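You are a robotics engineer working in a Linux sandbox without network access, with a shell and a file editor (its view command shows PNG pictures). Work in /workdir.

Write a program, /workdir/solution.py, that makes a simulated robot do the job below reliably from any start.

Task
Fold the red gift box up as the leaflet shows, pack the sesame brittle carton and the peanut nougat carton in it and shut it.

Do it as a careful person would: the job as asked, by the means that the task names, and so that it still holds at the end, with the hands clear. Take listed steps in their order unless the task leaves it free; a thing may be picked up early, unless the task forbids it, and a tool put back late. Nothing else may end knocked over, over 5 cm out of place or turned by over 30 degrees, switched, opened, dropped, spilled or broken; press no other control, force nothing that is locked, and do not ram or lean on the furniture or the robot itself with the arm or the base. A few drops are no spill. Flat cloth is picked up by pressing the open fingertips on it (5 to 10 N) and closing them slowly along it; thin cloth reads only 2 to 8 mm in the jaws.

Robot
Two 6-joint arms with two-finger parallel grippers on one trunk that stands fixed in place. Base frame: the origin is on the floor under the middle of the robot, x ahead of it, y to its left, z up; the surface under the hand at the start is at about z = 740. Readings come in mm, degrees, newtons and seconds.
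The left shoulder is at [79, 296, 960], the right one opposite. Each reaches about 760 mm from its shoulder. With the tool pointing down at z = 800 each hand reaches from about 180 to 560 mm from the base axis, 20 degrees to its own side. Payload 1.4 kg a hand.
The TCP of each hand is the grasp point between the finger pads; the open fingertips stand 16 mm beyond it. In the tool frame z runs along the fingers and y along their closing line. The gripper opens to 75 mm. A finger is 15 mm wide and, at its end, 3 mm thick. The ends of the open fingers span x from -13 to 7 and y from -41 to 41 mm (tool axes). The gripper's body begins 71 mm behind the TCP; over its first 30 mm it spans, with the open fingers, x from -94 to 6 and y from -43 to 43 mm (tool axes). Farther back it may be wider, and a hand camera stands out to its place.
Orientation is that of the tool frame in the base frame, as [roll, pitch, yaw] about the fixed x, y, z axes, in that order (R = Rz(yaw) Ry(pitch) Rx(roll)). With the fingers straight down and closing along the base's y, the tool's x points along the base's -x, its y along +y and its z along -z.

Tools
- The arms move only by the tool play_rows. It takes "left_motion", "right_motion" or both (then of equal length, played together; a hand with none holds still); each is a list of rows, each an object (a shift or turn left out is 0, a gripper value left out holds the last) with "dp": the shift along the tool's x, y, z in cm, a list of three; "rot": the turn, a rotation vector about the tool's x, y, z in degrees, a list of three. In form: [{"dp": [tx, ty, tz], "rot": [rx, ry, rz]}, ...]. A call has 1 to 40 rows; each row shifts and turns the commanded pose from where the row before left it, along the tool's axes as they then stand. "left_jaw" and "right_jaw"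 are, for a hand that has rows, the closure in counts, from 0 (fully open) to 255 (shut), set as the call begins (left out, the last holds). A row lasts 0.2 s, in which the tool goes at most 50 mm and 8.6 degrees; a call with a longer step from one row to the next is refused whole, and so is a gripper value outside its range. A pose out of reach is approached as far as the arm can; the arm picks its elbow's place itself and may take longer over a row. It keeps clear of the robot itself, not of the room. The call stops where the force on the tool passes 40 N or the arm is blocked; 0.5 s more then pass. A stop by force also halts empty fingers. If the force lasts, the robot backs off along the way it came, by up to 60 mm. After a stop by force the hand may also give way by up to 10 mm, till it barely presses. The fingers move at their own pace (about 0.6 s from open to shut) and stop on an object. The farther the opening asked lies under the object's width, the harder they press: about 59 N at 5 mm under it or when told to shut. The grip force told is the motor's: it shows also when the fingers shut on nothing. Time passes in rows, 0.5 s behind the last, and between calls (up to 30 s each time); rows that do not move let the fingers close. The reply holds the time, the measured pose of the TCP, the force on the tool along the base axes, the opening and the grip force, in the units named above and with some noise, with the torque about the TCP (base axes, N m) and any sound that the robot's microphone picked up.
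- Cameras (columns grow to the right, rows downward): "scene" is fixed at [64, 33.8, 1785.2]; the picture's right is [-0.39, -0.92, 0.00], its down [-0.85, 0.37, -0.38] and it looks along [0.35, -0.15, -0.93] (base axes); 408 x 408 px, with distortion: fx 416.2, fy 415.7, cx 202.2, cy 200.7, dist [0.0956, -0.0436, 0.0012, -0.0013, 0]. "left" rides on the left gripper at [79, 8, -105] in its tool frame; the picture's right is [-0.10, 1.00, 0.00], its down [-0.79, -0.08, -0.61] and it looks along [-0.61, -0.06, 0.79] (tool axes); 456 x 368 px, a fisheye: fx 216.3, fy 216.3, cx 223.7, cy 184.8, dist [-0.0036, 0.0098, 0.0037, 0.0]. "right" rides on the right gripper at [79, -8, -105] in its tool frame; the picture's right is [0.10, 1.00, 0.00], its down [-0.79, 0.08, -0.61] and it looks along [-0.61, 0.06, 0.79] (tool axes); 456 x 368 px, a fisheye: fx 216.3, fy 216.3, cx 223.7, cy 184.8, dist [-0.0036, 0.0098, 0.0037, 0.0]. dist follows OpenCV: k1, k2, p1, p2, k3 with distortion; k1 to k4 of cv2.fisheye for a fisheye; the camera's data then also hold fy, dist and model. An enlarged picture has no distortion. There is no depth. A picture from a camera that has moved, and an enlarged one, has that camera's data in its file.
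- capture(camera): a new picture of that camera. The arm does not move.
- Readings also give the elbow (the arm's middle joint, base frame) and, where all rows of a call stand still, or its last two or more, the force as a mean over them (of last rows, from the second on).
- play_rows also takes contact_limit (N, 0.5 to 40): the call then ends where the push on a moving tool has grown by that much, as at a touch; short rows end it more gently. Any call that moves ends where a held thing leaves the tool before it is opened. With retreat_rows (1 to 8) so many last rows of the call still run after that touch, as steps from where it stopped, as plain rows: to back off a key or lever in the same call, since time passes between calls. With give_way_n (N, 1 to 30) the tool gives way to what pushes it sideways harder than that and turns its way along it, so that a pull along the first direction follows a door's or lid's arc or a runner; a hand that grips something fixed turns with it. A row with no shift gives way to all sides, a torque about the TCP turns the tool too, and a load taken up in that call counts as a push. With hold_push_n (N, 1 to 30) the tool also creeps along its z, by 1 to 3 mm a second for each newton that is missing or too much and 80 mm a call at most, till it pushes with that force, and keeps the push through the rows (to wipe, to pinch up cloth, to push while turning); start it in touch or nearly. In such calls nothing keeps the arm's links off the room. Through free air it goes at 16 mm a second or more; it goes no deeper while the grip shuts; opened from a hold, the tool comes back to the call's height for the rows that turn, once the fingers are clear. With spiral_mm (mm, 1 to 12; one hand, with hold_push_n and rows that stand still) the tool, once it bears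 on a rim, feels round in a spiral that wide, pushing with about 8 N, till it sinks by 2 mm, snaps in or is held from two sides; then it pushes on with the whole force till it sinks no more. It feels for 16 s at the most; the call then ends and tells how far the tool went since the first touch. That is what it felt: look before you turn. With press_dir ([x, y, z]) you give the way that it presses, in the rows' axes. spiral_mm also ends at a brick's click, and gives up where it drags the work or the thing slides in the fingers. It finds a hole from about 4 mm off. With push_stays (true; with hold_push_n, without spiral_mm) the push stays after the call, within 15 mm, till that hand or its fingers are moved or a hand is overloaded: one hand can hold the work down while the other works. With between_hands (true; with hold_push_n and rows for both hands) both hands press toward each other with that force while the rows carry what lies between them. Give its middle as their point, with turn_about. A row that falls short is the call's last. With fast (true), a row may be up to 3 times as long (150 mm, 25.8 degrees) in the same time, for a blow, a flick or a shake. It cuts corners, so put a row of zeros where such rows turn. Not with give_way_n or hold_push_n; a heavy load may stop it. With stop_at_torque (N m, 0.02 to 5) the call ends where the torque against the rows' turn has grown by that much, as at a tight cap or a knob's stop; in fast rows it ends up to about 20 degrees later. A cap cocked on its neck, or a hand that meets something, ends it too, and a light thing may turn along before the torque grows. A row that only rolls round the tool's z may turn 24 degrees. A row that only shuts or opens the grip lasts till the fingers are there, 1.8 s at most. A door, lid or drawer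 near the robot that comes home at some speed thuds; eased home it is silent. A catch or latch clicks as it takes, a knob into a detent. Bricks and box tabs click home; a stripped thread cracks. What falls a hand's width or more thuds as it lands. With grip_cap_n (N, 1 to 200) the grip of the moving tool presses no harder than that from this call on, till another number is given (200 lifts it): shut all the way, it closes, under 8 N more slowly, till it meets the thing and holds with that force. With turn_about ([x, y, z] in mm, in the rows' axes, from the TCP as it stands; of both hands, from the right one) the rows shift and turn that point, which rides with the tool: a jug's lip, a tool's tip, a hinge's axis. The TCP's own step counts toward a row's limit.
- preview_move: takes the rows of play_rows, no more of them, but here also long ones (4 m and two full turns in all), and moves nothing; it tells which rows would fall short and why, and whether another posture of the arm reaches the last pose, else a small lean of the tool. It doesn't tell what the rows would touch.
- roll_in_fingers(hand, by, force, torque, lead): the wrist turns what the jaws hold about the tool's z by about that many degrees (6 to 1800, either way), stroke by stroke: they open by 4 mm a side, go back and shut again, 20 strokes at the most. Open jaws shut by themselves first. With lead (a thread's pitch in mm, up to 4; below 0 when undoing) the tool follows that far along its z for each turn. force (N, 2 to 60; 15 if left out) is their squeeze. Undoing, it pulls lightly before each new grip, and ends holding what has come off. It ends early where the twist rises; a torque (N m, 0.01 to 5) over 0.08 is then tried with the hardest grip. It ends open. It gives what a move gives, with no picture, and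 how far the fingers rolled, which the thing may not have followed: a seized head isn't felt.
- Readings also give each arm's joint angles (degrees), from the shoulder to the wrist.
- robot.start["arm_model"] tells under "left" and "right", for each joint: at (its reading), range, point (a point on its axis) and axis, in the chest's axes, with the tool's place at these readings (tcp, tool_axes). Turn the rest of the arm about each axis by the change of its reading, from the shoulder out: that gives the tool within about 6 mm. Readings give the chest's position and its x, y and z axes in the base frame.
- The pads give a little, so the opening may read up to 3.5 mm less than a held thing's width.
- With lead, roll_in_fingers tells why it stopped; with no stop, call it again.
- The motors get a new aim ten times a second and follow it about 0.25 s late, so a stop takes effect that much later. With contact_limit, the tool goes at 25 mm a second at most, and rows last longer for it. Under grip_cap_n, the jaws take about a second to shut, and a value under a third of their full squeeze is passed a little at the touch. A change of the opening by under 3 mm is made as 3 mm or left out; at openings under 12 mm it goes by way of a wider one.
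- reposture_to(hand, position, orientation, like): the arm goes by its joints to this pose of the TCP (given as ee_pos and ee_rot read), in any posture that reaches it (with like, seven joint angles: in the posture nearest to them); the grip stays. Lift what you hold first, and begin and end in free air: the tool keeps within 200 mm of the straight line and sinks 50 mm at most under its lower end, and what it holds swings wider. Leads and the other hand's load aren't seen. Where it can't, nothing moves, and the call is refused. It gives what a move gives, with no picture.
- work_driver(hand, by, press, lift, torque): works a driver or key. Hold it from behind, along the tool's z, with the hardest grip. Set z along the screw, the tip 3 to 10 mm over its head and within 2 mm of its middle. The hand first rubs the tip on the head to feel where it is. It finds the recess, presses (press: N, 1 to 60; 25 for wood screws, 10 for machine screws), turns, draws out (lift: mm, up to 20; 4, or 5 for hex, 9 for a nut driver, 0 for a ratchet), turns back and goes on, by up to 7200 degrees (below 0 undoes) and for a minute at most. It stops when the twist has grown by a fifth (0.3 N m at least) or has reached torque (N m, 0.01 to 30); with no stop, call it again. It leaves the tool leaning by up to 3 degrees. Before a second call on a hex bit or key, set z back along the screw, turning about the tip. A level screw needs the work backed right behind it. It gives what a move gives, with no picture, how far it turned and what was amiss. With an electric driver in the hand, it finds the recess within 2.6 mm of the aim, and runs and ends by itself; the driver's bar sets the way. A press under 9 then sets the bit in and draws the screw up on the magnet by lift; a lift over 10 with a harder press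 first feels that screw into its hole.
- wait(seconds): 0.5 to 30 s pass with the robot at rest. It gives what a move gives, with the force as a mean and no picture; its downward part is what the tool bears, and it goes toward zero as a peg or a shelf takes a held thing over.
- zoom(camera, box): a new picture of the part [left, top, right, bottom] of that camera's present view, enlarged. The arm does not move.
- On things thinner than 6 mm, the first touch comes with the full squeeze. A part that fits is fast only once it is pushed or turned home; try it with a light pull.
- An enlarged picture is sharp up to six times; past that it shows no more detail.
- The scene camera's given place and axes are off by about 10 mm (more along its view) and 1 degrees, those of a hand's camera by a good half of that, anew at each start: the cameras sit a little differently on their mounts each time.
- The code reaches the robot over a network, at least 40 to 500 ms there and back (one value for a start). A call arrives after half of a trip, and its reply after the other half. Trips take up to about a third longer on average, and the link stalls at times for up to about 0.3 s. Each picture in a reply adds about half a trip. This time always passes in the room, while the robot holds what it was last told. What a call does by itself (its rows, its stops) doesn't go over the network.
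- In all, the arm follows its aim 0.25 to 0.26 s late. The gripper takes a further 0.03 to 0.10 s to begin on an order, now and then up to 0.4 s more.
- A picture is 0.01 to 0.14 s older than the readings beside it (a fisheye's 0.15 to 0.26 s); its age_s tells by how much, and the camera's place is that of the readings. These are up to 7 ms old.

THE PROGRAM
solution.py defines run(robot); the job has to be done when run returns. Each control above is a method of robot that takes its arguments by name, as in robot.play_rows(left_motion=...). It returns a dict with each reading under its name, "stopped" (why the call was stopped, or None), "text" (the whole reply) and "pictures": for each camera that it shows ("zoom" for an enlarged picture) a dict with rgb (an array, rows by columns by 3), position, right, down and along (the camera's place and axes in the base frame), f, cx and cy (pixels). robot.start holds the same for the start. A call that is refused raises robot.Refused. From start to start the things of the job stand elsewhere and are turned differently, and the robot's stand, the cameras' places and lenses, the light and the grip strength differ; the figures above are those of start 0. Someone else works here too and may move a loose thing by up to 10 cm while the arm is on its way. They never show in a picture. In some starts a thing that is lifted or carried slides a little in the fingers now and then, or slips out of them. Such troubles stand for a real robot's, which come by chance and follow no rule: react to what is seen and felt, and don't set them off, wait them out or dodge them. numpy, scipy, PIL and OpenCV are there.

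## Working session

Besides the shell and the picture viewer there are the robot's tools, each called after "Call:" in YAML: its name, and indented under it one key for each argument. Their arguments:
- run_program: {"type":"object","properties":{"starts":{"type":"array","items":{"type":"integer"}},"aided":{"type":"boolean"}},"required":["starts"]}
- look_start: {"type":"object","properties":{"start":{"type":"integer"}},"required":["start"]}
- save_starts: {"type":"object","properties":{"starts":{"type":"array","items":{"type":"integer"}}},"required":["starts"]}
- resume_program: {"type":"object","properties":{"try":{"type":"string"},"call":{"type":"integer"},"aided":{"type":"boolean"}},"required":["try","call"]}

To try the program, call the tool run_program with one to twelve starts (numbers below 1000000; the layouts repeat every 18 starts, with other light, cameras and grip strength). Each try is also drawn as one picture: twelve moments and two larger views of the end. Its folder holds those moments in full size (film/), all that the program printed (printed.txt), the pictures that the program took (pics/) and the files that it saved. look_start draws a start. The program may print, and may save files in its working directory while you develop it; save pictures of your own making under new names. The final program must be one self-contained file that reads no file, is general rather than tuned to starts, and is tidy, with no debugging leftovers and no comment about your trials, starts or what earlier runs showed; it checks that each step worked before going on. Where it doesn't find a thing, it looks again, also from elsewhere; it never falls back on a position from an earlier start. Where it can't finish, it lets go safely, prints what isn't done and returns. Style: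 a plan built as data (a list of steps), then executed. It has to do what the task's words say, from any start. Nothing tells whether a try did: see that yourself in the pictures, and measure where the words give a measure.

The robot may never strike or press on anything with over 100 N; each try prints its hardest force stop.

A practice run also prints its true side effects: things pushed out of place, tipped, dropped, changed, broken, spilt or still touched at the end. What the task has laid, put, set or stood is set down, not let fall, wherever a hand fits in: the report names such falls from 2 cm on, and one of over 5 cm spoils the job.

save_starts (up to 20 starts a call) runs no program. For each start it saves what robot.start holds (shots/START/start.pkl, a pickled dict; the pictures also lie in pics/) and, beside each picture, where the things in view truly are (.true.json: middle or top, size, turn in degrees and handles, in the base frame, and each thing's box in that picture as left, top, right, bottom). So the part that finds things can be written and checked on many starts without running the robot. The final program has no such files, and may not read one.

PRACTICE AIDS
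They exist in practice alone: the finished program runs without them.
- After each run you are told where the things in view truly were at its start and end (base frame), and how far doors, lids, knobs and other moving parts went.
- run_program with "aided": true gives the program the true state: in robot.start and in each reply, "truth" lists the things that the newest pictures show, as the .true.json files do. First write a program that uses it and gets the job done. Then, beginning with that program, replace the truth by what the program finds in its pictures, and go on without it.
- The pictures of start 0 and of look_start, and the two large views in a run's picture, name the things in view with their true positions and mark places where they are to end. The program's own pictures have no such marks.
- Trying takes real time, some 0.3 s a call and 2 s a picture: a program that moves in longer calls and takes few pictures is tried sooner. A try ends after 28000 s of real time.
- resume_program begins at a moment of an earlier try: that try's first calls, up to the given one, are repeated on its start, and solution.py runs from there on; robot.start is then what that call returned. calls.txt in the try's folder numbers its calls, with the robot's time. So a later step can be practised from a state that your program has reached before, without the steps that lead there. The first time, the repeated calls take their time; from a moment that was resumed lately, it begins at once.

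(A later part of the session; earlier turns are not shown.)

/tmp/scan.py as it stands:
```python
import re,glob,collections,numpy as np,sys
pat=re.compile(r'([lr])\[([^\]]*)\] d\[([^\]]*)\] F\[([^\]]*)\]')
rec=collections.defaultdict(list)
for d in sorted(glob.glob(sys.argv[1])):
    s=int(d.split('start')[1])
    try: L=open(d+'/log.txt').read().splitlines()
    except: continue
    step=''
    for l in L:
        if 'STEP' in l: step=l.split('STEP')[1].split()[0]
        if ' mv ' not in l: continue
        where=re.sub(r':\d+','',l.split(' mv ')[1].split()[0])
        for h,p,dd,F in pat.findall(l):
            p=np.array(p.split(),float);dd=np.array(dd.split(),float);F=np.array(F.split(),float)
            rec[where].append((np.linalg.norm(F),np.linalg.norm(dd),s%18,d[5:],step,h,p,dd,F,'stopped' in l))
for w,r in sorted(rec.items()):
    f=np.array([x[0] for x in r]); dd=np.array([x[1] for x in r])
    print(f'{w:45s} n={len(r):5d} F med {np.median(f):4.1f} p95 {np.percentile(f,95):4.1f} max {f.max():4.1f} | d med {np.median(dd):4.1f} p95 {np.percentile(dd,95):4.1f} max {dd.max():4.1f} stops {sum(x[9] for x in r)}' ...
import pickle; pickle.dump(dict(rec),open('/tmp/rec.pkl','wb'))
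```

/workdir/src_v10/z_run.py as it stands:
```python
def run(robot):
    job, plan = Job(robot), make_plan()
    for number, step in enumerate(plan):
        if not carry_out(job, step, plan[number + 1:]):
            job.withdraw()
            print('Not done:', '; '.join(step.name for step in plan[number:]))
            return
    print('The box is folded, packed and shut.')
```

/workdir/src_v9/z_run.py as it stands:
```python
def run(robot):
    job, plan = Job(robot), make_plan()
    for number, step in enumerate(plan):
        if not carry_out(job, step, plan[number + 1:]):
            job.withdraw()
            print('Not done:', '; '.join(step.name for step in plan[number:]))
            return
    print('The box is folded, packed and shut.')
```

Call:
run_program:
  starts: [6045,6063,6018,6029,6033,6028,6017,6001]

```text
start 6045: the program ran to its end; ended at 1276 s after 605 calls; force stops 0; side effects: none; picture: runs/097_start6045/film.png
truly, at the start (base frame, mm): red gift box middle [343.0, -192.0, 741.0], turned -88.0 degrees; sesame brittle carton middle [295.0, 74.0, 749.0], turned -57.0 degrees; red gift box inside top [347.0, -192.0, 742.0], turned -88.0 degrees; peanut nougat carton middle [427.0, 17.0, 749.0], turned 129.0 degrees; purple flat plug middle [441.0, 372.0, 745.0], turned -90.0 degrees; purple lead middle [322.0, 350.0, 742.0]; purple round plug middle [442.0, 328.0, 746.0], turned -90.0 degrees; green flat plug middle [441.0, 262.0, 745.0], turned -90.0 degrees; red gift box right front ear middle [266.0, -295.0, 741.0], turned to -0.0 degrees (shut 90.0, open 0.0); green lead middle [322.0, 240.0, 742.0]; red gift box right outer wall middle [347.0, -300.0, 741.0], turned to -0.0 degrees (shut 90.0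, open 0.0); red gift box front wall middle [261.0, -195.0, 741.0], turned to 0.0 degrees (shut 90.0, open 0.0); red gift box right wall top middle [348.0, -331.0, 741.0], turned to 0.0 degrees (shut 90.0, open 0.0); green round plug middle [442.0, 218.0, 746.0], turned -90.0 degrees; red gift box right inner wall middle [350.0, -362.0, 741.0], turned to 0.0 degrees (shut 90.0, open 0.0); red gift box right back ear middle [428.0, -288.0, 741.0], turned to 0.0 degrees (shut 90.0, open 0.0)
truly, at the end (base frame, mm): red gift box middle [352.0, 0.0, 741.0], turned -94.0 degrees; red gift box right wall top middle [348.0, -76.0, 799.0], turned to 88.1 degrees (shut 90.0, open 0.0); red gift box left wall top middle [357.0, 76.0, 799.0], turned to 87.9 degrees (shut 90.0, open 0.0); red gift box left front ear middle [327.0, 78.0, 769.0], turned to 89.5 degrees (shut 90.0, open 0.0); red gift box right outer wall middle [347.0, -78.0, 770.0], turned to 89.5 degrees (shut 90.0, open 0.0); red gift box left outer wall middle [357.0, 78.0, 770.0], turned to 89.5 degrees (shut 90.0, open 0.0); red gift box left back ear middle [387.0, 74.0, 768.0], turned to 89.5 degrees (shut 90.0, open 0.0); green lead middle [322.0, 240.0, 742.0]; red gift box lid middle [352.0, 0.0, 798.0], turned to 89.6 degrees (shut 90.0, open 0.0); green round plug middle [442.0, 218.0, 746.0], turned -90.0 degrees; red gift box front wall middle [299.0, 3.0, 770.0], turned to 89.1 degrees (shut 90.0, open 0.0); green flat plug middle [441.0, 262.0, 745.0], turned -90.0 degrees; red gift box back wall middle [405.0, -3.0, 770.0], turned to 91.3 degrees (shut 90.0, open 0.0); purple lead middle [322.0, 350.0, 742.0]; purple flat plug middle [441.0, 372.0, 745.0], turned -90.0 degrees; gift box leaflet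 middle [728.0, -316.0, 873.0], turned -93.0 degrees
truly, parts that move: red gift box right front ear turns from 90 (shut) to 0 (open) degrees: -0 at the start, -7.2 to 160.2 on the way, 89.5 at the end; red gift box right outer wall turns from 90 (shut) to 0 (open) degrees: -0 at the start, -1.5 to 90.5 on the way, 89.5 at the end; red gift box front wall turns from 90 (shut) to 0 (open) degrees: 0 at the start, 0 to 144.5 on the way, 89.1 at the end; red gift box right wall top turns from 90 (shut) to 0 (open) degrees: 0 at the start, -0.3 to 103.2 on the way, 88.1 at the end; red gift box right inner wall turns from 90 (shut) to 0 (open) degrees: 0 at the start, -0.1 to 110.6 on the way, 91.2 at the end; red gift box right back ear turns from 90 (shut) to 0 (open) degrees: 0 at the start, -50.5 to 164.1 on the way, 89.5 at the end; red gift box back wall turns from 90 (shut) to 0 (open) degrees: -0 at the start, -0.5 to 91.4 on the way, 91.3 at the end; red gift box left front ear turns from 90 (shut) to 0 (open) degrees: -0 at the start, -7.2 to 162.5 on the way, 89.5 at the end
OK step 20 t=1275 real=1164 again 3

start 6063: the program ran to its end; ended at 1132 s after 611 calls; force stops 0; side effects: none; picture: runs/097_start6063/film.png
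truly, at the start (base frame, mm): red gift box middle [343.0, -192.0, 741.0], turned -88.0 degrees; sesame brittle carton middle [295.0, 74.0, 749.0], turned -57.0 degrees; red gift box inside top [347.0, -192.0, 742.0], turned -88.0 degrees; peanut nougat carton middle [427.0, 17.0, 749.0], turned 129.0 degrees; red gift box right front ear middle [266.0, -295.0, 741.0], turned to -0.0 degrees (shut 90.0, open 0.0); red gift box right outer wall middle [347.0, -300.0, 741.0], turned to -0.0 degrees (shut 90.0, open 0.0); red gift box front wall middle [261.0, -195.0, 741.0], turned to 0.0 degrees (shut 90.0, open 0.0); purple flat plug middle [441.0, 372.0, 745.0], turned -90.0 degrees; red gift box right wall top middle [348.0, -331.0, 741.0], turned to 0.0 degrees (shut 90.0, open 0.0); purple lead middle [322.0, 350.0, 742.0]; purple round plug middle [442.0, 328.0, 746.0], turned -90.0 degrees; red gift box right inner wall middle [350.0, -362.0, 741.0], turned to 0.0 degrees (shut 90.0, open 0.0); red gift box right back ear middle [428.0, -288.0, 741.0], turned to 0.0 degrees (shut 90.0, open 0.0); red gift box back wall middle [426.0, -189.0, 741.0], turned to -0.0 degrees (shut 90.0, open 0.0); red gift box left front ear middle [258.0, -96.0, 741.0], turned to -0.0 degrees (shut 90.0, open 0.0); red gift box left outer wall middle [339.0, -85.0, 741.0], turned to -0.0 degrees (shut 90.0, open 0.0)
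truly, at the end (base frame, mm): sesame brittle carton middle [382.0, 15.0, 751.0], turned -92.0 degrees; peanut nougat carton middle [329.0, 17.0, 751.0], turned 88.0 degrees; red gift box left wall top middle [354.0, 93.0, 799.0], turned to 87.4 degrees (shut 90.0, open 0.0); red gift box left outer wall middle [354.0, 95.0, 770.0], turned to 89.5 degrees (shut 90.0, open 0.0); red gift box right wall top middle [347.0, -59.0, 799.0], turned to 88.4 degrees (shut 90.0, open 0.0); red gift box left inner wall middle [354.0, 90.0, 771.0], turned to 91.9 degrees (shut 90.0, open 0.0); red gift box right outer wall middle [347.0, -62.0, 770.0], turned to 89.5 degrees (shut 90.0, open 0.0); red gift box right inner wall middle [347.0, -56.0, 771.0], turned to 90.9 degrees (shut 90.0, open 0.0); red gift box lid middle [351.0, 17.0, 797.0], turned to 91.2 degrees (shut 90.0, open 0.0); green lead middle [322.0, 240.0, 742.0]; red gift box front wall middle [297.0, 19.0, 770.0], turned to 89.3 degrees (shut 90.0, open 0.0); green round plug middle [442.0, 218.0, 746.0], turned -90.0 degrees; green flat plug middle [441.0, 262.0, 745.0], turned -90.0 degrees; purple lead middle [322.0, 350.0, 742.0]; purple round plug middle [442.0, 328.0, 746.0], turned -90.0 degrees; purple flat plug middle [441.0, 372.0, 745.0], turned -90.0 degrees
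truly, parts that move: red gift box right front ear turns from 90 (shut) to 0 (open) degrees: -0 at the start, -8.7 to 159.8 on the way, 89.5 at the end; red gift box right outer wall turns from 90 (shut) to 0 (open) degrees: -0 at the start, -3.1 to 90.5 on the way, 89.5 at the end; red gift box front wall turns from 90 (shut) to 0 (open) degrees: 0 at the start, 0 to 145.3 on the way, 89.3 at the end; red gift box right wall top turns from 90 (shut) to 0 (open) degrees: 0 at the start, -0.3 to 103.2 on the way, 88.4 at the end; red gift box right inner wall turns from 90 (shut) to 0 (open) degrees: 0 at the start, 0 to 103.2 on the way, 90.9 at the end; red gift box right back ear turns from 90 (shut) to 0 (open) degrees: 0 at the start, -50.6 to 166.7 on the way, 89.5 at the end; red gift box back wall turns from 90 (shut) to 0 (open) degrees: -0 at the start, -0.4 to 91.8 on the way, 91.1 at the end; red gift box left front ear turns from 90 (shut) to 0 (open) degrees: -0 at the start, -8.7 to 161.1 on the way, 89.5 at the end
OK step 20 t=1132 real=1087 again 20

start 6018: the program ran to its end; ended at 1241 s after 620 calls; force stops 0; side effects: none; picture: runs/097_start6018/film.png
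truly, at the start (base frame, mm): red gift box middle [289.0, -189.0, 741.0], turned -97.0 degrees; sesame brittle carton middle [291.0, 102.0, 749.0], turned 45.0 degrees; red gift box inside top [293.0, -190.0, 742.0], turned -97.0 degrees; peanut nougat carton middle [467.0, 106.0, 749.0], turned 11.0 degrees; red gift box right outer wall middle [276.0, -296.0, 741.0], turned to -0.0 degrees (shut 90.0, open 0.0); red gift box right back ear middle [357.0, -298.0, 741.0], turned to 0.0 degrees (shut 90.0, open 0.0); purple flat plug middle [441.0, 422.0, 745.0], turned -90.0 degrees; red gift box back wall middle [371.0, -199.0, 741.0], turned to -0.0 degrees (shut 90.0, open 0.0); purple lead middle [322.0, 400.0, 742.0]; red gift box right wall top middle [272.0, -327.0, 741.0], turned to 0.0 degrees (shut 90.0, open 0.0); purple round plug middle [442.0, 378.0, 746.0], turned -90.0 degrees; red gift box right front ear middle [196.0, -277.0, 741.0], turned to -0.0 degrees (shut 90.0, open 0.0); red gift box right inner wall middle [268.0, -357.0, 741.0], turned to 0.0 degrees (shut 90.0, open 0.0); red gift box front wall middle [208.0, -179.0, 741.0], turned to 0.0 degrees (shut 90.0, open 0.0); red gift box right lid wing middle [442.0, -301.0, 741.0], turned to 0.0 degrees (shut 90.0, open 0.0); red gift box lid middle [452.0, -210.0, 741.0], turned to -0.0 degrees (shut 90.0, open 0.0)
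truly, at the end (base frame, mm): sesame brittle carton middle [365.0, -2.0, 751.0], turned 85.0 degrees; red gift box inside top [337.0, 1.0, 742.0], turned -95.0 degrees; red gift box right wall top middle [327.0, -75.0, 799.0], turned to 88.5 degrees (shut 90.0, open 0.0); red gift box left wall top middle [340.0, 77.0, 799.0], turned to 87.6 degrees (shut 90.0, open 0.0); red gift box right outer wall middle [327.0, -77.0, 770.0], turned to 89.5 degrees (shut 90.0, open 0.0); red gift box left outer wall middle [340.0, 79.0, 770.0], turned to 89.5 degrees (shut 90.0, open 0.0); red gift box right inner wall middle [327.0, -72.0, 771.0], turned to 90.8 degrees (shut 90.0, open 0.0); red gift box left inner wall middle [339.0, 74.0, 771.0], turned to 91.7 degrees (shut 90.0, open 0.0); red gift box lid middle [333.0, 1.0, 797.0], turned to 90.9 degrees (shut 90.0, open 0.0); green lead middle [322.0, 290.0, 742.0]; red gift box front wall middle [280.0, 5.0, 770.0], turned to 89.1 degrees (shut 90.0, open 0.0); green round plug middle [442.0, 268.0, 746.0], turned -90.0 degrees; green flat plug middle [441.0, 312.0, 745.0], turned -90.0 degrees; purple lead middle [322.0, 400.0, 742.0]; purple round plug middle [442.0, 378.0, 746.0], turned -90.0 degrees; purple flat plug middle [441.0, 422.0, 745.0], turned -90.0 degrees
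truly, parts that move: red gift box right outer wall turns from 90 (shut) to 0 (open) degrees: -0 at the start, -2.3 to 90.5 on the way, 89.5 at the end; red gift box right back ear turns from 90 (shut) to 0 (open) degrees: 0 at the start, -52.2 to 166.5 on the way, 89.5 at the end; red gift box back wall turns from 90 (shut) to 0 (open) degrees: -0 at the start, -0.4 to 91.4 on the way, 91.3 at the end; red gift box right wall top turns from 90 (shut) to 0 (open) degrees: 0 at the start, -0.3 to 103.3 on the way, 88.5 at the end; red gift box right front ear turns from 90 (shut) to 0 (open) degrees: -0 at the start, -8.1 to 160.2 on the way, 89.5 at the end; red gift box right inner wall turns from 90 (shut) to 0 (open) degrees: 0 at the start, 0 to 109.5 on the way, 90.8 at the end; red gift box front wall turns from 90 (shut) to 0 (open) degrees: 0 at the start, 0 to 145 on the way, 89.1 at the end; red gift box right lid wing turns from 90 (shut) to 0 (open) degrees: 0 at the start, 0 to 107.6 on the way, 89 at the end
OK step 20 t=1240 real=1161 again 20

start 6029: the program ran to its end; ended at 1166 s after 655 calls; force stops 0; side effects: none; picture: runs/097_start6029/film.png
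truly, at the start (base frame, mm): red gift box middle [289.0, -119.0, 741.0], turned -109.0 degrees; sesame brittle carton middle [324.0, 192.0, 749.0], turned -29.0 degrees; red gift box inside top [293.0, -120.0, 742.0], turned -109.0 degrees; peanut nougat carton middle [545.0, 104.0, 749.0], turned 67.0 degrees; purple lead middle [322.0, 400.0, 742.0]; purple flat plug middle [441.0, 422.0, 745.0], turned -90.0 degrees; red gift box back wall middle [367.0, -146.0, 741.0], turned to -0.0 degrees (shut 90.0, open 0.0); red gift box right outer wall middle [253.0, -220.0, 741.0], turned to -0.0 degrees (shut 90.0, open 0.0); red gift box right back ear middle [332.0, -239.0, 741.0], turned to 0.0 degrees (shut 90.0, open 0.0); purple round plug middle [442.0, 378.0, 746.0], turned -90.0 degrees; red gift box front wall middle [211.0, -91.0, 741.0], turned to 0.0 degrees (shut 90.0, open 0.0); red gift box right wall top middle [243.0, -249.0, 741.0], turned to 0.0 degrees (shut 90.0, open 0.0); red gift box right front ear middle [179.0, -185.0, 741.0], turned to -0.0 degrees (shut 90.0, open 0.0); red gift box right inner wall middle [232.0, -278.0, 741.0], turned to 0.0 degrees (shut 90.0, open 0.0); red gift box left outer wall middle [325.0, -17.0, 741.0], turned to -0.0 degrees (shut 90.0, open 0.0); red gift box left back ear middle [398.0, -52.0, 741.0], turned to 0.0 degrees (shut 90.0, open 0.0)
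truly, at the end (base frame, mm): red gift box middle [358.0, -4.0, 741.0], turned -91.0 degrees; red gift box inside top [362.0, -4.0, 742.0], turned -91.0 degrees; red gift box right wall top middle [357.0, -80.0, 799.0], turned to 88.1 degrees (shut 90.0, open 0.0); red gift box left wall top middle [360.0, 72.0, 799.0], turned to 88.4 degrees (shut 90.0, open 0.0); red gift box right outer wall middle [357.0, -83.0, 770.0], turned to 89.5 degrees (shut 90.0, open 0.0); red gift box left front ear middle [330.0, 73.0, 769.0], turned to 89.5 degrees (shut 90.0, open 0.0); red gift box right inner wall middle [357.0, -77.0, 771.0], turned to 91.2 degrees (shut 90.0, open 0.0); red gift box left outer wall middle [360.0, 74.0, 770.0], turned to 89.5 degrees (shut 90.0, open 0.0); red gift box left inner wall middle [360.0, 69.0, 771.0], turned to 90.8 degrees (shut 90.0, open 0.0); red gift box left back ear middle [390.0, 71.0, 768.0], turned to 89.5 degrees (shut 90.0, open 0.0); red gift box lid middle [358.0, -4.0, 797.0], turned to 90.9 degrees (shut 90.0, open 0.0); red gift box front wall middle [304.0, -3.0, 770.0], turned to 89.1 degrees (shut 90.0, open 0.0); green lead middle [322.0, 290.0, 742.0]; green round plug middle [442.0, 268.0, 746.0], turned -90.0 degrees; green flat plug middle [441.0, 312.0, 745.0], turned -90.0 degrees; purple lead middle [322.0, 400.0, 742.0]
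truly, parts that move: red gift box back wall turns from 90 (shut) to 0 (open) degrees: -0 at the start, -1.1 to 91.5 on the way, 91.3 at the end; red gift box right outer wall turns from 90 (shut) to 0 (open) degrees: -0 at the start, -1.8 to 90.5 on the way, 89.5 at the end; red gift box right back ear turns from 90 (shut) to 0 (open) degrees: 0 at the start, -43.3 to 165.1 on the way, 89.5 at the end; red gift box front wall turns from 90 (shut) to 0 (open) degrees: 0 at the start, 0 to 145.1 on the way, 89.1 at the end; red gift box right wall top turns from 90 (shut) to 0 (open) degrees: 0 at the start, -0.3 to 103.7 on the way, 88.1 at the end; red gift box right front ear turns from 90 (shut) to 0 (open) degrees: -0 at the start, -8.4 to 161.9 on the way, 89.5 at the end; red gift box right inner wall turns from 90 (shut) to 0 (open) degrees: 0 at the start, -0.1 to 100.9 on the way, 91.2 at the end; red gift box left outer wall turns from 90 (shut) to 0 (open) degrees: -0 at the start, -4.1 to 90.5 on the way, 89.5 at the end
OK step 20 t=1166 real=1090 again 3

start 6033: the program ran to its end; ended at 1138 s after 654 calls; force stops 0; side effects: none; picture: runs/097_start6033/film.png
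truly, at the start (base frame, mm): red gift box middle [336.0, -95.0, 741.0], turned -116.0 degrees; sesame brittle carton middle [476.0, 72.0, 750.0], turned -6.0 degrees; red gift box inside top [339.0, -97.0, 742.0], turned -116.0 degrees; peanut nougat carton middle [455.0, 179.0, 749.0], turned 102.0 degrees; red gift box left inner wall middle [410.0, 57.0, 741.0], turned to -0.0 degrees (shut 90.0, open 0.0); red gift box left wall top middle [396.0, 29.0, 741.0], turned to -0.0 degrees (shut 90.0, open 0.0); red gift box left front ear middle [306.0, 29.0, 741.0], turned to -0.0 degrees (shut 90.0, open 0.0); green round plug middle [392.0, 368.0, 746.0], turned -90.0 degrees; red gift box front wall middle [262.0, -59.0, 741.0], turned to -0.0 degrees (shut 90.0, open 0.0); red gift box left outer wall middle [383.0, 1.0, 741.0], turned to 0.0 degrees (shut 90.0, open 0.0); red gift box right front ear middle [219.0, -149.0, 741.0], turned to -0.0 degrees (shut 90.0, open 0.0); red gift box right outer wall middle [289.0, -192.0, 741.0], turned to -0.0 degrees (shut 90.0, open 0.0); green lead middle [272.0, 390.0, 742.0]; red gift box right wall top middle [275.0, -220.0, 741.0], turned to -0.0 degrees (shut 90.0, open 0.0); green flat plug middle [391.0, 412.0, 745.0], turned -90.0 degrees; red gift box back wall middle [410.0, -132.0, 741.0], turned to 0.0 degrees (shut 90.0, open 0.0)
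truly, at the end (base frame, mm): red gift box middle [351.0, 0.0, 741.0], turned -90.0 degrees; red gift box inside top [355.0, 0.0, 742.0], turned -90.0 degrees; red gift box right wall top middle [351.0, -76.0, 799.0], turned to 87.5 degrees (shut 90.0, open 0.0); red gift box left wall top middle [352.0, 76.0, 799.0], turned to 88.6 degrees (shut 90.0, open 0.0); red gift box left front ear middle [321.0, 76.0, 769.0], turned to 89.5 degrees (shut 90.0, open 0.0); red gift box right lid wing middle [350.0, -70.0, 776.0], turned to 88.9 degrees (shut 90.0, open 0.0); red gift box right outer wall middle [351.0, -79.0, 770.0], turned to 89.5 degrees (shut 90.0, open 0.0); red gift box left outer wall middle [352.0, 79.0, 770.0], turned to 89.5 degrees (shut 90.0, open 0.0); red gift box right inner wall middle [351.0, -73.0, 771.0], turned to 91.7 degrees (shut 90.0, open 0.0); red gift box left inner wall middle [352.0, 73.0, 771.0], turned to 90.7 degrees (shut 90.0, open 0.0); red gift box left back ear middle [381.0, 76.0, 768.0], turned to 89.5 degrees (shut 90.0, open 0.0); red gift box lid middle [351.0, 0.0, 798.0], turned to 89.7 degrees (shut 90.0, open 0.0); red gift box tuck flap middle [299.0, 0.0, 771.0], turned to 90.0 degrees (shut 90.0, open 0.0); red gift box front wall middle [297.0, 0.0, 770.0], turned to 89.1 degrees (shut 90.0, open 0.0); green round plug middle [392.0, 368.0, 746.0], turned -90.0 degrees; green lead middle [272.0, 390.0, 742.0]
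truly, parts that move: red gift box left inner wall turns from 90 (shut) to 0 (open) degrees: -0 at the start, -0.2 to 105.6 on the way, 90.7 at the end; red gift box left wall top turns from 90 (shut) to 0 (open) degrees: -0 at the start, -0.5 to 102.9 on the way, 88.6 at the end; red gift box left front ear turns from 90 (shut) to 0 (open) degrees: -0 at the start, -7.3 to 160.6 on the way, 89.5 at the end; red gift box front wall turns from 90 (shut) to 0 (open) degrees: -0 at the start, -0 to 144.6 on the way, 89.1 at the end; red gift box left outer wall turns from 90 (shut) to 0 (open) degrees: 0 at the start, -1.5 to 90.5 on the way, 89.5 at the end; red gift box right front ear turns from 90 (shut) to 0 (open) degrees: -0 at the start, -7.4 to 162.3 on the way, 89.5 at the end; red gift box right outer wall turns from 90 (shut) to 0 (open) degrees: -0 at the start, -1 to 90.5 on the way, 89.5 at the end; red gift box right wall top turns from 90 (shut) to 0 (open) degrees: -0 at the start, -0.3 to 103.1 on the way, 87.5 at the end
OK step 20 t=1138 real=1105

start 6028: the program ran to its end; ended at 1297 s after 704 calls; force stops 0; side effects: none; picture: runs/097_start6028/film.png
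truly, at the start (base frame, mm): red gift box middle [307.0, -94.0, 741.0], turned -55.0 degrees; sesame brittle carton middle [457.0, 134.0, 750.0], turned -90.0 degrees; red gift box inside top [311.0, -92.0, 742.0], turned -55.0 degrees; peanut nougat carton middle [363.0, 185.0, 749.0], turned -85.0 degrees; red gift box right outer wall middle [369.0, -182.0, 741.0], turned to -0.0 degrees (shut 90.0, open 0.0); red gift box right wall top middle [387.0, -208.0, 741.0], turned to -0.0 degrees (shut 90.0, open 0.0); red gift box right front ear middle [298.0, -222.0, 741.0], turned to -0.0 degrees (shut 90.0, open 0.0); red gift box right inner wall middle [404.0, -233.0, 741.0], turned to -0.0 degrees (shut 90.0, open 0.0); red gift box right back ear middle [430.0, -130.0, 741.0], turned to -0.0 degrees (shut 90.0, open 0.0); red gift box front wall middle [240.0, -141.0, 741.0], turned to -0.0 degrees (shut 90.0, open 0.0); red gift box back wall middle [375.0, -47.0, 741.0], turned to -0.0 degrees (shut 90.0, open 0.0); purple lead middle [272.0, 500.0, 742.0]; red gift box right lid wing middle [495.0, -75.0, 741.0], turned to 0.0 degrees (shut 90.0, open 0.0); green lead middle [272.0, 390.0, 742.0]; red gift box lid middle [442.0, -1.0, 741.0], turned to -0.0 degrees (shut 90.0, open 0.0); purple round plug middle [392.0, 478.0, 746.0], turned -90.0 degrees
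truly, at the end (base frame, mm): red gift box middle [369.0, -2.0, 741.0], turned -89.0 degrees; red gift box right wall top middle [371.0, -78.0, 799.0], turned to 88.1 degrees (shut 90.0, open 0.0); red gift box left wall top middle [368.0, 74.0, 799.0], turned to 87.6 degrees (shut 90.0, open 0.0); red gift box right outer wall middle [371.0, -81.0, 770.0], turned to 89.5 degrees (shut 90.0, open 0.0); red gift box left outer wall middle [368.0, 76.0, 770.0], turned to 89.5 degrees (shut 90.0, open 0.0); red gift box right inner wall middle [370.0, -76.0, 771.0], turned to 91.2 degrees (shut 90.0, open 0.0); red gift box left inner wall middle [368.0, 71.0, 771.0], turned to 91.7 degrees (shut 90.0, open 0.0); red gift box right back ear middle [400.0, -78.0, 768.0], turned to 89.5 degrees (shut 90.0, open 0.0); red gift box lid middle [369.0, -2.0, 797.0], turned to 90.9 degrees (shut 90.0, open 0.0); red gift box front wall middle [315.0, -3.0, 770.0], turned to 89.1 degrees (shut 90.0, open 0.0); red gift box back wall middle [422.0, -1.0, 770.0], turned to 91.3 degrees (shut 90.0, open 0.0); green lead middle [272.0, 390.0, 742.0]; green flat plug middle [391.0, 412.0, 745.0], turned -90.0 degrees; purple round plug middle [392.0, 478.0, 746.0], turned -90.0 degrees; ticket rest middle [285.0, -490.0, 749.0], turned -90.0 degrees; gift box leaflet middle [669.0, -27.0, 873.0], turned -80.0 degrees
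truly, parts that move: red gift box right outer wall turns from 90 (shut) to 0 (open) degrees: -0 at the start, -1.8 to 90.5 on the way, 89.5 at the end; red gift box right wall top turns from 90 (shut) to 0 (open) degrees: -0 at the start, -0.3 to 103.8 on the way, 88.1 at the end; red gift box right front ear turns from 90 (shut) to 0 (open) degrees: -0 at the start, -8.1 to 161.3 on the way, 89.5 at the end; red gift box right inner wall turns from 90 (shut) to 0 (open) degrees: -0 at the start, -0 to 111.2 on the way, 91.2 at the end; red gift box right back ear turns from 90 (shut) to 0 (open) degrees: -0 at the start, -34.2 to 162.4 on the way, 89.5 at the end; red gift box front wall turns from 90 (shut) to 0 (open) degrees: -0 at the start, -0 to 145 on the way, 89.1 at the end; red gift box back wall turns from 90 (shut) to 0 (open) degrees: -0 at the start, -0.3 to 93.1 on the way, 91.3 at the end; red gift box right lid wing turns from 90 (shut) to 0 (open) degrees: 0 at the start, 0 to 108.2 on the way, 89 at the end
OK step 20 t=1297 real=1245

start 6017: the program ran to its end; ended at 1200 s after 569 calls; force stops 0; side effects: none; picture: runs/097_start6017/film.png
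truly, at the start (base frame, mm): red gift box middle [349.0, -107.0, 741.0], turned -79.0 degrees; sesame brittle carton middle [383.0, 131.0, 750.0], turned -133.0 degrees; red gift box inside top [353.0, -106.0, 742.0], turned -79.0 degrees; peanut nougat carton middle [559.0, 123.0, 749.0], turned 86.0 degrees; red gift box right outer wall middle [371.0, -212.0, 741.0], turned to -0.0 degrees (shut 90.0, open 0.0); red gift box right wall top middle [377.0, -243.0, 741.0], turned to -0.0 degrees (shut 90.0, open 0.0); red gift box right front ear middle [290.0, -220.0, 741.0], turned to -0.0 degrees (shut 90.0, open 0.0); purple lead middle [372.0, 450.0, 742.0]; red gift box right inner wall middle [383.0, -273.0, 741.0], turned to -0.0 degrees (shut 90.0, open 0.0); red gift box right back ear middle [448.0, -188.0, 741.0], turned to 0.0 degrees (shut 90.0, open 0.0); red gift box front wall middle [269.0, -123.0, 741.0], turned to -0.0 degrees (shut 90.0, open 0.0); red gift box back wall middle [430.0, -90.0, 741.0], turned to 0.0 degrees (shut 90.0, open 0.0); purple flat plug middle [491.0, 472.0, 745.0], turned -90.0 degrees; purple round plug middle [492.0, 428.0, 746.0], turned -90.0 degrees; green lead middle [372.0, 340.0, 742.0]; red gift box right lid wing middle [529.0, -164.0, 741.0], turned to 0.0 degrees (shut 90.0, open 0.0)
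truly, at the end (base frame, mm): red gift box middle [357.0, 0.0, 741.0], turned -91.0 degrees; sesame brittle carton middle [387.0, 0.0, 751.0], turned 89.0 degrees; red gift box inside top [361.0, 0.0, 742.0], turned -91.0 degrees; red gift box right wall top middle [355.0, -76.0, 799.0], turned to 88.0 degrees (shut 90.0, open 0.0); red gift box left wall top middle [358.0, 77.0, 799.0], turned to 88.7 degrees (shut 90.0, open 0.0); red gift box right outer wall middle [355.0, -78.0, 770.0], turned to 89.5 degrees (shut 90.0, open 0.0); red gift box right inner wall middle [355.0, -73.0, 771.0], turned to 91.2 degrees (shut 90.0, open 0.0); red gift box left lid wing middle [357.0, 71.0, 775.0], turned to 89.0 degrees (shut 90.0, open 0.0); red gift box left outer wall middle [358.0, 79.0, 770.0], turned to 89.5 degrees (shut 90.0, open 0.0); red gift box left inner wall middle [358.0, 74.0, 771.0], turned to 90.6 degrees (shut 90.0, open 0.0); red gift box left back ear middle [387.0, 76.0, 768.0], turned to 89.5 degrees (shut 90.0, open 0.0); red gift box lid middle [357.0, 0.0, 797.0], turned to 90.9 degrees (shut 90.0, open 0.0); red gift box front wall middle [303.0, 1.0, 770.0], turned to 89.1 degrees (shut 90.0, open 0.0); red gift box back wall middle [410.0, 0.0, 770.0], turned to 91.3 degrees (shut 90.0, open 0.0); green lead middle [372.0, 340.0, 742.0]; green round plug middle [492.0, 318.0, 746.0], turned -90.0 degrees
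truly, parts that move: red gift box right outer wall turns from 90 (shut) to 0 (open) degrees: -0 at the start, -2.4 to 90.5 on the way, 89.5 at the end; red gift box right wall top turns from 90 (shut) to 0 (open) degrees: -0 at the start, -0.3 to 103.6 on the way, 88 at the end; red gift box right front ear turns from 90 (shut) to 0 (open) degrees: -0 at the start, -7.9 to 158.9 on the way, 89.5 at the end; red gift box right inner wall turns from 90 (shut) to 0 (open) degrees: -0 at the start, -0 to 102.6 on the way, 91.2 at the end; red gift box right back ear turns from 90 (shut) to 0 (open) degrees: 0 at the start, -28 to 159.2 on the way, 89.5 at the end; red gift box front wall turns from 90 (shut) to 0 (open) degrees: -0 at the start, -0 to 144.9 on the way, 89.1 at the end; red gift box back wall turns from 90 (shut) to 0 (open) degrees: 0 at the start, -0.3 to 91.7 on the way, 91.3 at the end; red gift box right lid wing turns from 90 (shut) to 0 (open) degrees: 0 at the start, 0 to 107.8 on the way, 89 at the end
OK step 20 t=1199 real=1104

start 6001: the program ran to its end; ended at 1096 s after 592 calls; force stops 0; side effects: none; picture: runs/097_start6001/film.png
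truly, at the start (base frame, mm): red gift box middle [437.0, -29.0, 741.0], turned 131.0 degrees; sesame brittle carton middle [384.0, 239.0, 749.0], turned -18.0 degrees; red gift box inside top [434.0, -32.0, 742.0], turned 131.0 degrees; peanut nougat carton middle [538.0, 170.0, 749.0], turned 22.0 degrees; red gift box right inner wall middle [326.0, 100.0, 741.0], turned to 0.0 degrees (shut 90.0, open 0.0); red gift box right wall top middle [346.0, 76.0, 741.0], turned to 0.0 degrees (shut 90.0, open 0.0); red gift box right front ear middle [433.0, 99.0, 741.0], turned to -0.0 degrees (shut 90.0, open 0.0); red gift box right outer wall middle [367.0, 53.0, 741.0], turned to -0.0 degrees (shut 90.0, open 0.0); price ticket middle [386.0, -440.0, 768.0], turned -90.0 degrees; ticket rest middle [385.0, -440.0, 749.0], turned -90.0 degrees; catch cup middle [335.0, -548.0, 757.0], turned -82.0 degrees; red gift box right back ear middle [311.0, -6.0, 741.0], turned to 0.0 degrees (shut 90.0, open 0.0); red gift box front wall middle [499.0, 24.0, 741.0], turned to 0.0 degrees (shut 90.0, open 0.0); wheel housing middle [465.0, -540.0, 783.0], turned -96.0 degrees; green lead middle [372.0, 440.0, 742.0]; red gift box back wall middle [374.0, -83.0, 741.0], turned to -0.0 degrees (shut 90.0, open 0.0)
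truly, at the end (base frame, mm): red gift box middle [348.0, -7.0, 741.0], turned -89.0 degrees; peanut nougat carton middle [325.0, -7.0, 751.0], turned -90.0 degrees; red gift box right wall top middle [349.0, -83.0, 799.0], turned to 87.6 degrees (shut 90.0, open 0.0); red gift box left wall top middle [348.0, 69.0, 799.0], turned to 87.4 degrees (shut 90.0, open 0.0); red gift box right front ear middle [319.0, -83.0, 769.0], turned to 89.5 degrees (shut 90.0, open 0.0); red gift box right lid wing middle [348.0, -77.0, 776.0], turned to 89.0 degrees (shut 90.0, open 0.0); red gift box right outer wall middle [349.0, -85.0, 770.0], turned to 89.5 degrees (shut 90.0, open 0.0); red gift box left outer wall middle [347.0, 72.0, 770.0], turned to 89.5 degrees (shut 90.0, open 0.0); red gift box right inner wall middle [349.0, -80.0, 771.0], turned to 91.7 degrees (shut 90.0, open 0.0); red gift box left inner wall middle [348.0, 66.0, 771.0], turned to 91.8 degrees (shut 90.0, open 0.0); red gift box lid middle [348.0, -7.0, 798.0], turned to 90.3 degrees (shut 90.0, open 0.0); red gift box front wall middle [294.0, -8.0, 770.0], turned to 89.1 degrees (shut 90.0, open 0.0); price ticket middle [386.0, -440.0, 768.0], turned -90.0 degrees; ticket rest middle [385.0, -440.0, 749.0], turned -90.0 degrees; green lead middle [372.0, 440.0, 742.0]; green round plug middle [492.0, 418.0, 746.0], turned -90.0 degrees
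truly, parts that move: red gift box right inner wall turns from 90 (shut) to 0 (open) degrees: 0 at the start, 0 to 104.6 on the way, 91.7 at the end; red gift box right wall top turns from 90 (shut) to 0 (open) degrees: 0 at the start, -0.2 to 103.3 on the way, 87.6 at the end; red gift box right front ear turns from 90 (shut) to 0 (open) degrees: -0 at the start, -6.7 to 161.8 on the way, 89.5 at the end; red gift box right outer wall turns from 90 (shut) to 0 (open) degrees: -0 at the start, -2.2 to 90.5 on the way, 89.5 at the end; red gift box right back ear turns from 90 (shut) to 0 (open) degrees: 0 at the start, -47 to 167.2 on the way, 89.5 at the end; red gift box front wall turns from 90 (shut) to 0 (open) degrees: 0 at the start, 0 to 144.2 on the way, 89.1 at the end; red gift box back wall turns from 90 (shut) to 0 (open) degrees: -0 at the start, -0.2 to 92.1 on the way, 91.3 at the end; red gift box left lid wing turns from 90 (shut) to 0 (open) degrees: 0 at the start, -1 to 107.6 on the way, 89 at the end
OK step 20 t=1096 real=1039
```

```bash
cd /workdir; grep -E "fold_ear:[0-9]+  l\[-10[0-9] +1[01][0-9]" runs/097_*/log.txt | head; python3 /tmp/scan.py 'runs/097*' | head -40; cat build.py; wc src/*
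```

```text
runs/097_start6001/log.txt: 353  618   mv fold_ear:1778  l[-101  111   20] d[-1 -2 -2] F[ 0 -3  3] o0.0 g40  
runs/097_start6017/log.txt: 316  647   mv fold_ear:1778  l[-101  111   20] d[-1 -2  1] F[-1 -4  3] o0.0 g43  
runs/097_start6018/log.txt: 329  646   mv fold_ear:1778  l[-101  111   20] d[ 0  0 -1] F[-2 -2  3] o0.0 g43  
runs/097_start6028/log.txt: 426  754   mv fold_ear:1778  l[-101  111   20] d[ 0 -5 -4] F[-1 -2  2] o0.0 g35  
runs/097_start6029/log.txt: 391  666   mv fold_ear:1778  l[-101  111   20] d[-2 -3 -1] F[-1 -2  2] o0.0 g41  
runs/097_start6033/log.txt: 390  647   mv fold_ear:1778  l[-101  111   20] d[-1 -1 -2] F[-1 -4  3] o0.0 g44  
runs/097_start6045/log.txt: 340  704   mv fold_ear:1778  l[-101  111   20] d[ 0 -1 -2] F[ 0 -3  2] o0.0 g43  
runs/097_start6063/log.txt: 319  582   mv fold_ear:1778  l[-101  111   20] d[ 0 -2 -2] F[-1 -2  2] o0.0 g46  
bend<fold_ear                                 n=   96 F med  3.7 p95  5.7 max  6.5 | d med  3.0 p95  6.2 max  6.8 stops 0
bend<raise_back_wall                          n=   91 F med  5.9 p95 17.5 max 23.1 | d med  9.1 p95 12.5 max 18.0 stops 0
bend<raise_front_wall                         n=   24 F med  5.6 p95  8.7 max  9.5 | d med  3.7 p95  5.0 max  5.1 stops 0
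bend<roll_over                                n=   80 F med  3.4 p95  4.9 max  6.0 | d med  3.3 p95  5.4 max  6.0 stops 0
carry<pack                                    n=   32 F med  2.2 p95  3.2 max  3.3 | d med  2.6 p95  6.1 max  7.0 stops 0
carry<park                                    n=   17 F med  3.3 p95  5.0 max  5.4 | d med  4.9 p95  8.8 max 10.0 stops 0
carry<set_down                                n=   66 F med  1.4 p95  4.4 max  9.1 | d med  3.3 p95  6.6 max  7.5 stops 0
carry<take                                    n=   33 F med  3.0 p95  4.9 max  5.9 | d med  5.9 p95 14.5 max 16.2 stops 0
drag<arrange                                  n=  710 F med  2.4 p95  9.2 max 13.3 | d med  2.4 p95  5.7 max 15.1 stops 0
enter_wings                                   n=   64 F med  2.8 p95  4.1 max  6.4 | d med  2.2 p95  4.2 max  5.9 stops 0
fold_ear                                      n=   96 F med  3.0 p95  4.7 max  5.7 | d med  2.4 p95  5.8 max  6.5 stops 0
fold_tuck                                     n=   40 F med  3.2 p95  6.1 max  6.2 | d med  2.2 p95  4.1 max  6.3 stops 0
fold_wings                                    n=  144 F med  3.0 p95  5.1 max  5.7 | d med  2.2 p95  4.4 max  5.7 stops 0
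free_front_wall<fold_tuck                     n=   16 F med  2.6 p95  3.4 max  3.5 | d med  2.0 p95  3.8 max  4.0 stops 0
free_front_wall<lock_side_wall                n=   32 F med  2.3 p95  3.2 max  3.3 | d med  2.2 p95  3.8 max  5.4 stops 0
free_front_wall<pull                          n=   16 F med  2.2 p95  3.2 max  3.5 | d med  2.2 p95  4.9 max  7.1 stops 0
free_front_wall<raise_side_wall               n=   32 F med  2.2 p95  3.4 max  3.6 | d med  2.2 p95  3.7 max  3.7 stops 0
grip<shut_lid                                 n=   90 F med  2.6 p95  4.1 max  5.0 | d med  3.6 p95  7.4 max  9.5 stops 0
learn_arms<calibrate                          n=   64 F med  2.2 p95  4.5 max  7.1 | d med  1.4 p95  4.0 max  5.8 stops 0
learn_arms<survey                             n=   64 F med  2.4 p95  4.1 max  6.4 | d med  1.7 p95  3.3 max  4.7 stops 0
lift_wing                                     n=   16 F med  2.6 p95  4.2 max  4.5 | d med  2.3 p95  4.3 max  4.4 stops 0
lock_side_wall                                n=   16 F med  2.2 p95  3.2 max  3.3 | d med  1.7 p95  3.4 max  4.2 stops 0
make_way<learn_arms                           n=   32 F med  2.2 p95  4.8 max  5.8 | d med  2.4 p95  4.8 max  5.4 stops 0
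make_way<prise                                n=   18 F med  2.1 p95  3.9 max  5.1 | d med  1.4 p95  3.6 max  3.7 stops 0
make_way<shut_lid                             n=   10 F med  3.2 p95  4.9 max  5.1 | d med  2.9 p95  3.7 max  3.7 stops 0
make_way<take                                 n=   33 F med  2.4 p95  4.3 max  4.6 | d med  3.0 p95  3.7 max  4.4 stops 0
park<clear                                    n=   17 F med  2.8 p95  4.0 max  4.1 | d med  2.2 p95  4.4 max  4.5 stops 0
pin<fold_ear                                  n=   64 F med 11.7 p95 26.2 max 26.4 | d med  4.2 p95  7.1 max  7.9 stops 0
pin<pinch_flat_wing                           n=   32 F med  9.7 p95 25.6 max 28.2 | d med  3.5 p95  7.6 max 10.1 stops 0
pin<raise_back_wall                           n=    4 F med 12.8 p95 24.0 max 24.2 | d med  4.2 p95  7.1 max  7.5 stops 0
pin<raise_front_wall                          n=   16 F med 12.1 p95 25.4 max 26.3 | d med  4.4 p95  7.0 max  7.8 stops 0
pinch<fold_tuck                               n=    8 F med  3.0 p95  4.4 max  4.5 | d med  2.1 p95  3.2 max  3.3 stops 0
pinch<fold_wings                              n=   16 F med  2.6 p95  4.3 max  4.5 | d med  2.1 p95  3.8 max  4.6 stops 0
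pinch<pinch_flat_wing                         n=   16 F med  2.2 p95  3.1 max  3.7 | d med  1.6 p95  3.4 max  3.7 stops 0
pinch<pinch_front_wall                        n=   48 F med  2.4 p95  3.9 max  4.5 | d med  3.0 p95  4.6 max  5.4 stops 0
pinch<raise_back_wall                         n=   14 F med  3.3 p95  4.5 max  5.1 | d med  7.3 p95  8.7 max  8.8 stops 0
pinch<straighten_back_wall                    n=   16 F med  2.4 p95  3.5 max  4.1 | d med  2.3 p95  4.4 max  4.4 stops 0
pinch_flat_wing<raise_back_wall               n=   32 F med  2.3 p95  4.9 max  5.5 | d med  4.2 p95  9.9 max 10.0 stops 0
pinch_front_wall<fold_tuck                    n=   16 F med  2.9 p95  4.5 max  5.1 | d med  2.4 p95  5.3 max  5.8 stops 0
pinch_front_wall<lock_side_wall               n=   32 F med  2.8 p95  4.7 max  5.1 | d med  3.3 p95  4.7 max  5.0 stops 0
import sys,glob,base64,zlib,pickle,argparse
a=argparse.ArgumentParser();a.add_argument('mode');a.add_argument('--ck',default='');a.add_argument('--until',type=int,default=99);a.add_argument('--peek',default='');a.add_argument('--extra');a=a.parse_args()
s=''.join(open(f).read() for f in sorted(glob.glob('/workdir/src/[a-y]_*.py')))
if a.mode=='final': s+=open('/workdir/src/z_run.py').read()
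else:
    cks=[]
    for c in filter(None,a.ck.split(',')):
        r,k=c.split(':');k,*u=k.split('-');f=glob.glob('/workdir/runs/%s/ck_%02d.pkl'%(r,int(k)))[0];ck=open(f,'rb').read();d=pickle.loads(ck);print('resume',f.split('/')[-2],'call',d['calls'])
        R=d['rig']['reading'];cks.append((list(map(float,list(R['left_joint angles'])+list(R['right_joint angles']))),int(u[0]) if u else a.until,base64.b64encode(zlib.compress(ck))))
    s+='UNTIL=%d;PEEK=%r\nSTATES=%r\n'%(a.until,[p for p in a.peek.split(',') if p],cks)
    s+=open('/workdir/dev/harness.py').read()
    for e in filter(None,(a.extra or '').split(',')): s+=open('/workdir/dev/%s.py'%e).read()
compile(s,'solution.py','exec');open('/workdir/solution.py','w').write(s)
    62    214   1568 src/a_head.py
   130    784   5721 src/b_blank.py
   154   1085   8346 src/c_view.py
   104    831   5908 src/d_arm.py
   146    782   6728 src/e_belief.py
   224   1417  11838 src/f_rig.py
   171   1011   8457 src/g_find.py
   163   1110   7684 src/h_pose.py
   472   2822  24727 src/i_bench.py
   354   2298  20244 src/j_job.py
    76    554   4803 src/y_plan.py
     8     36    327 src/z_run.py
  2064  12944 106351 totalException ignored on flushing sys.stdout:
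BrokenPipeError: [Errno 32] Broken pipe
```

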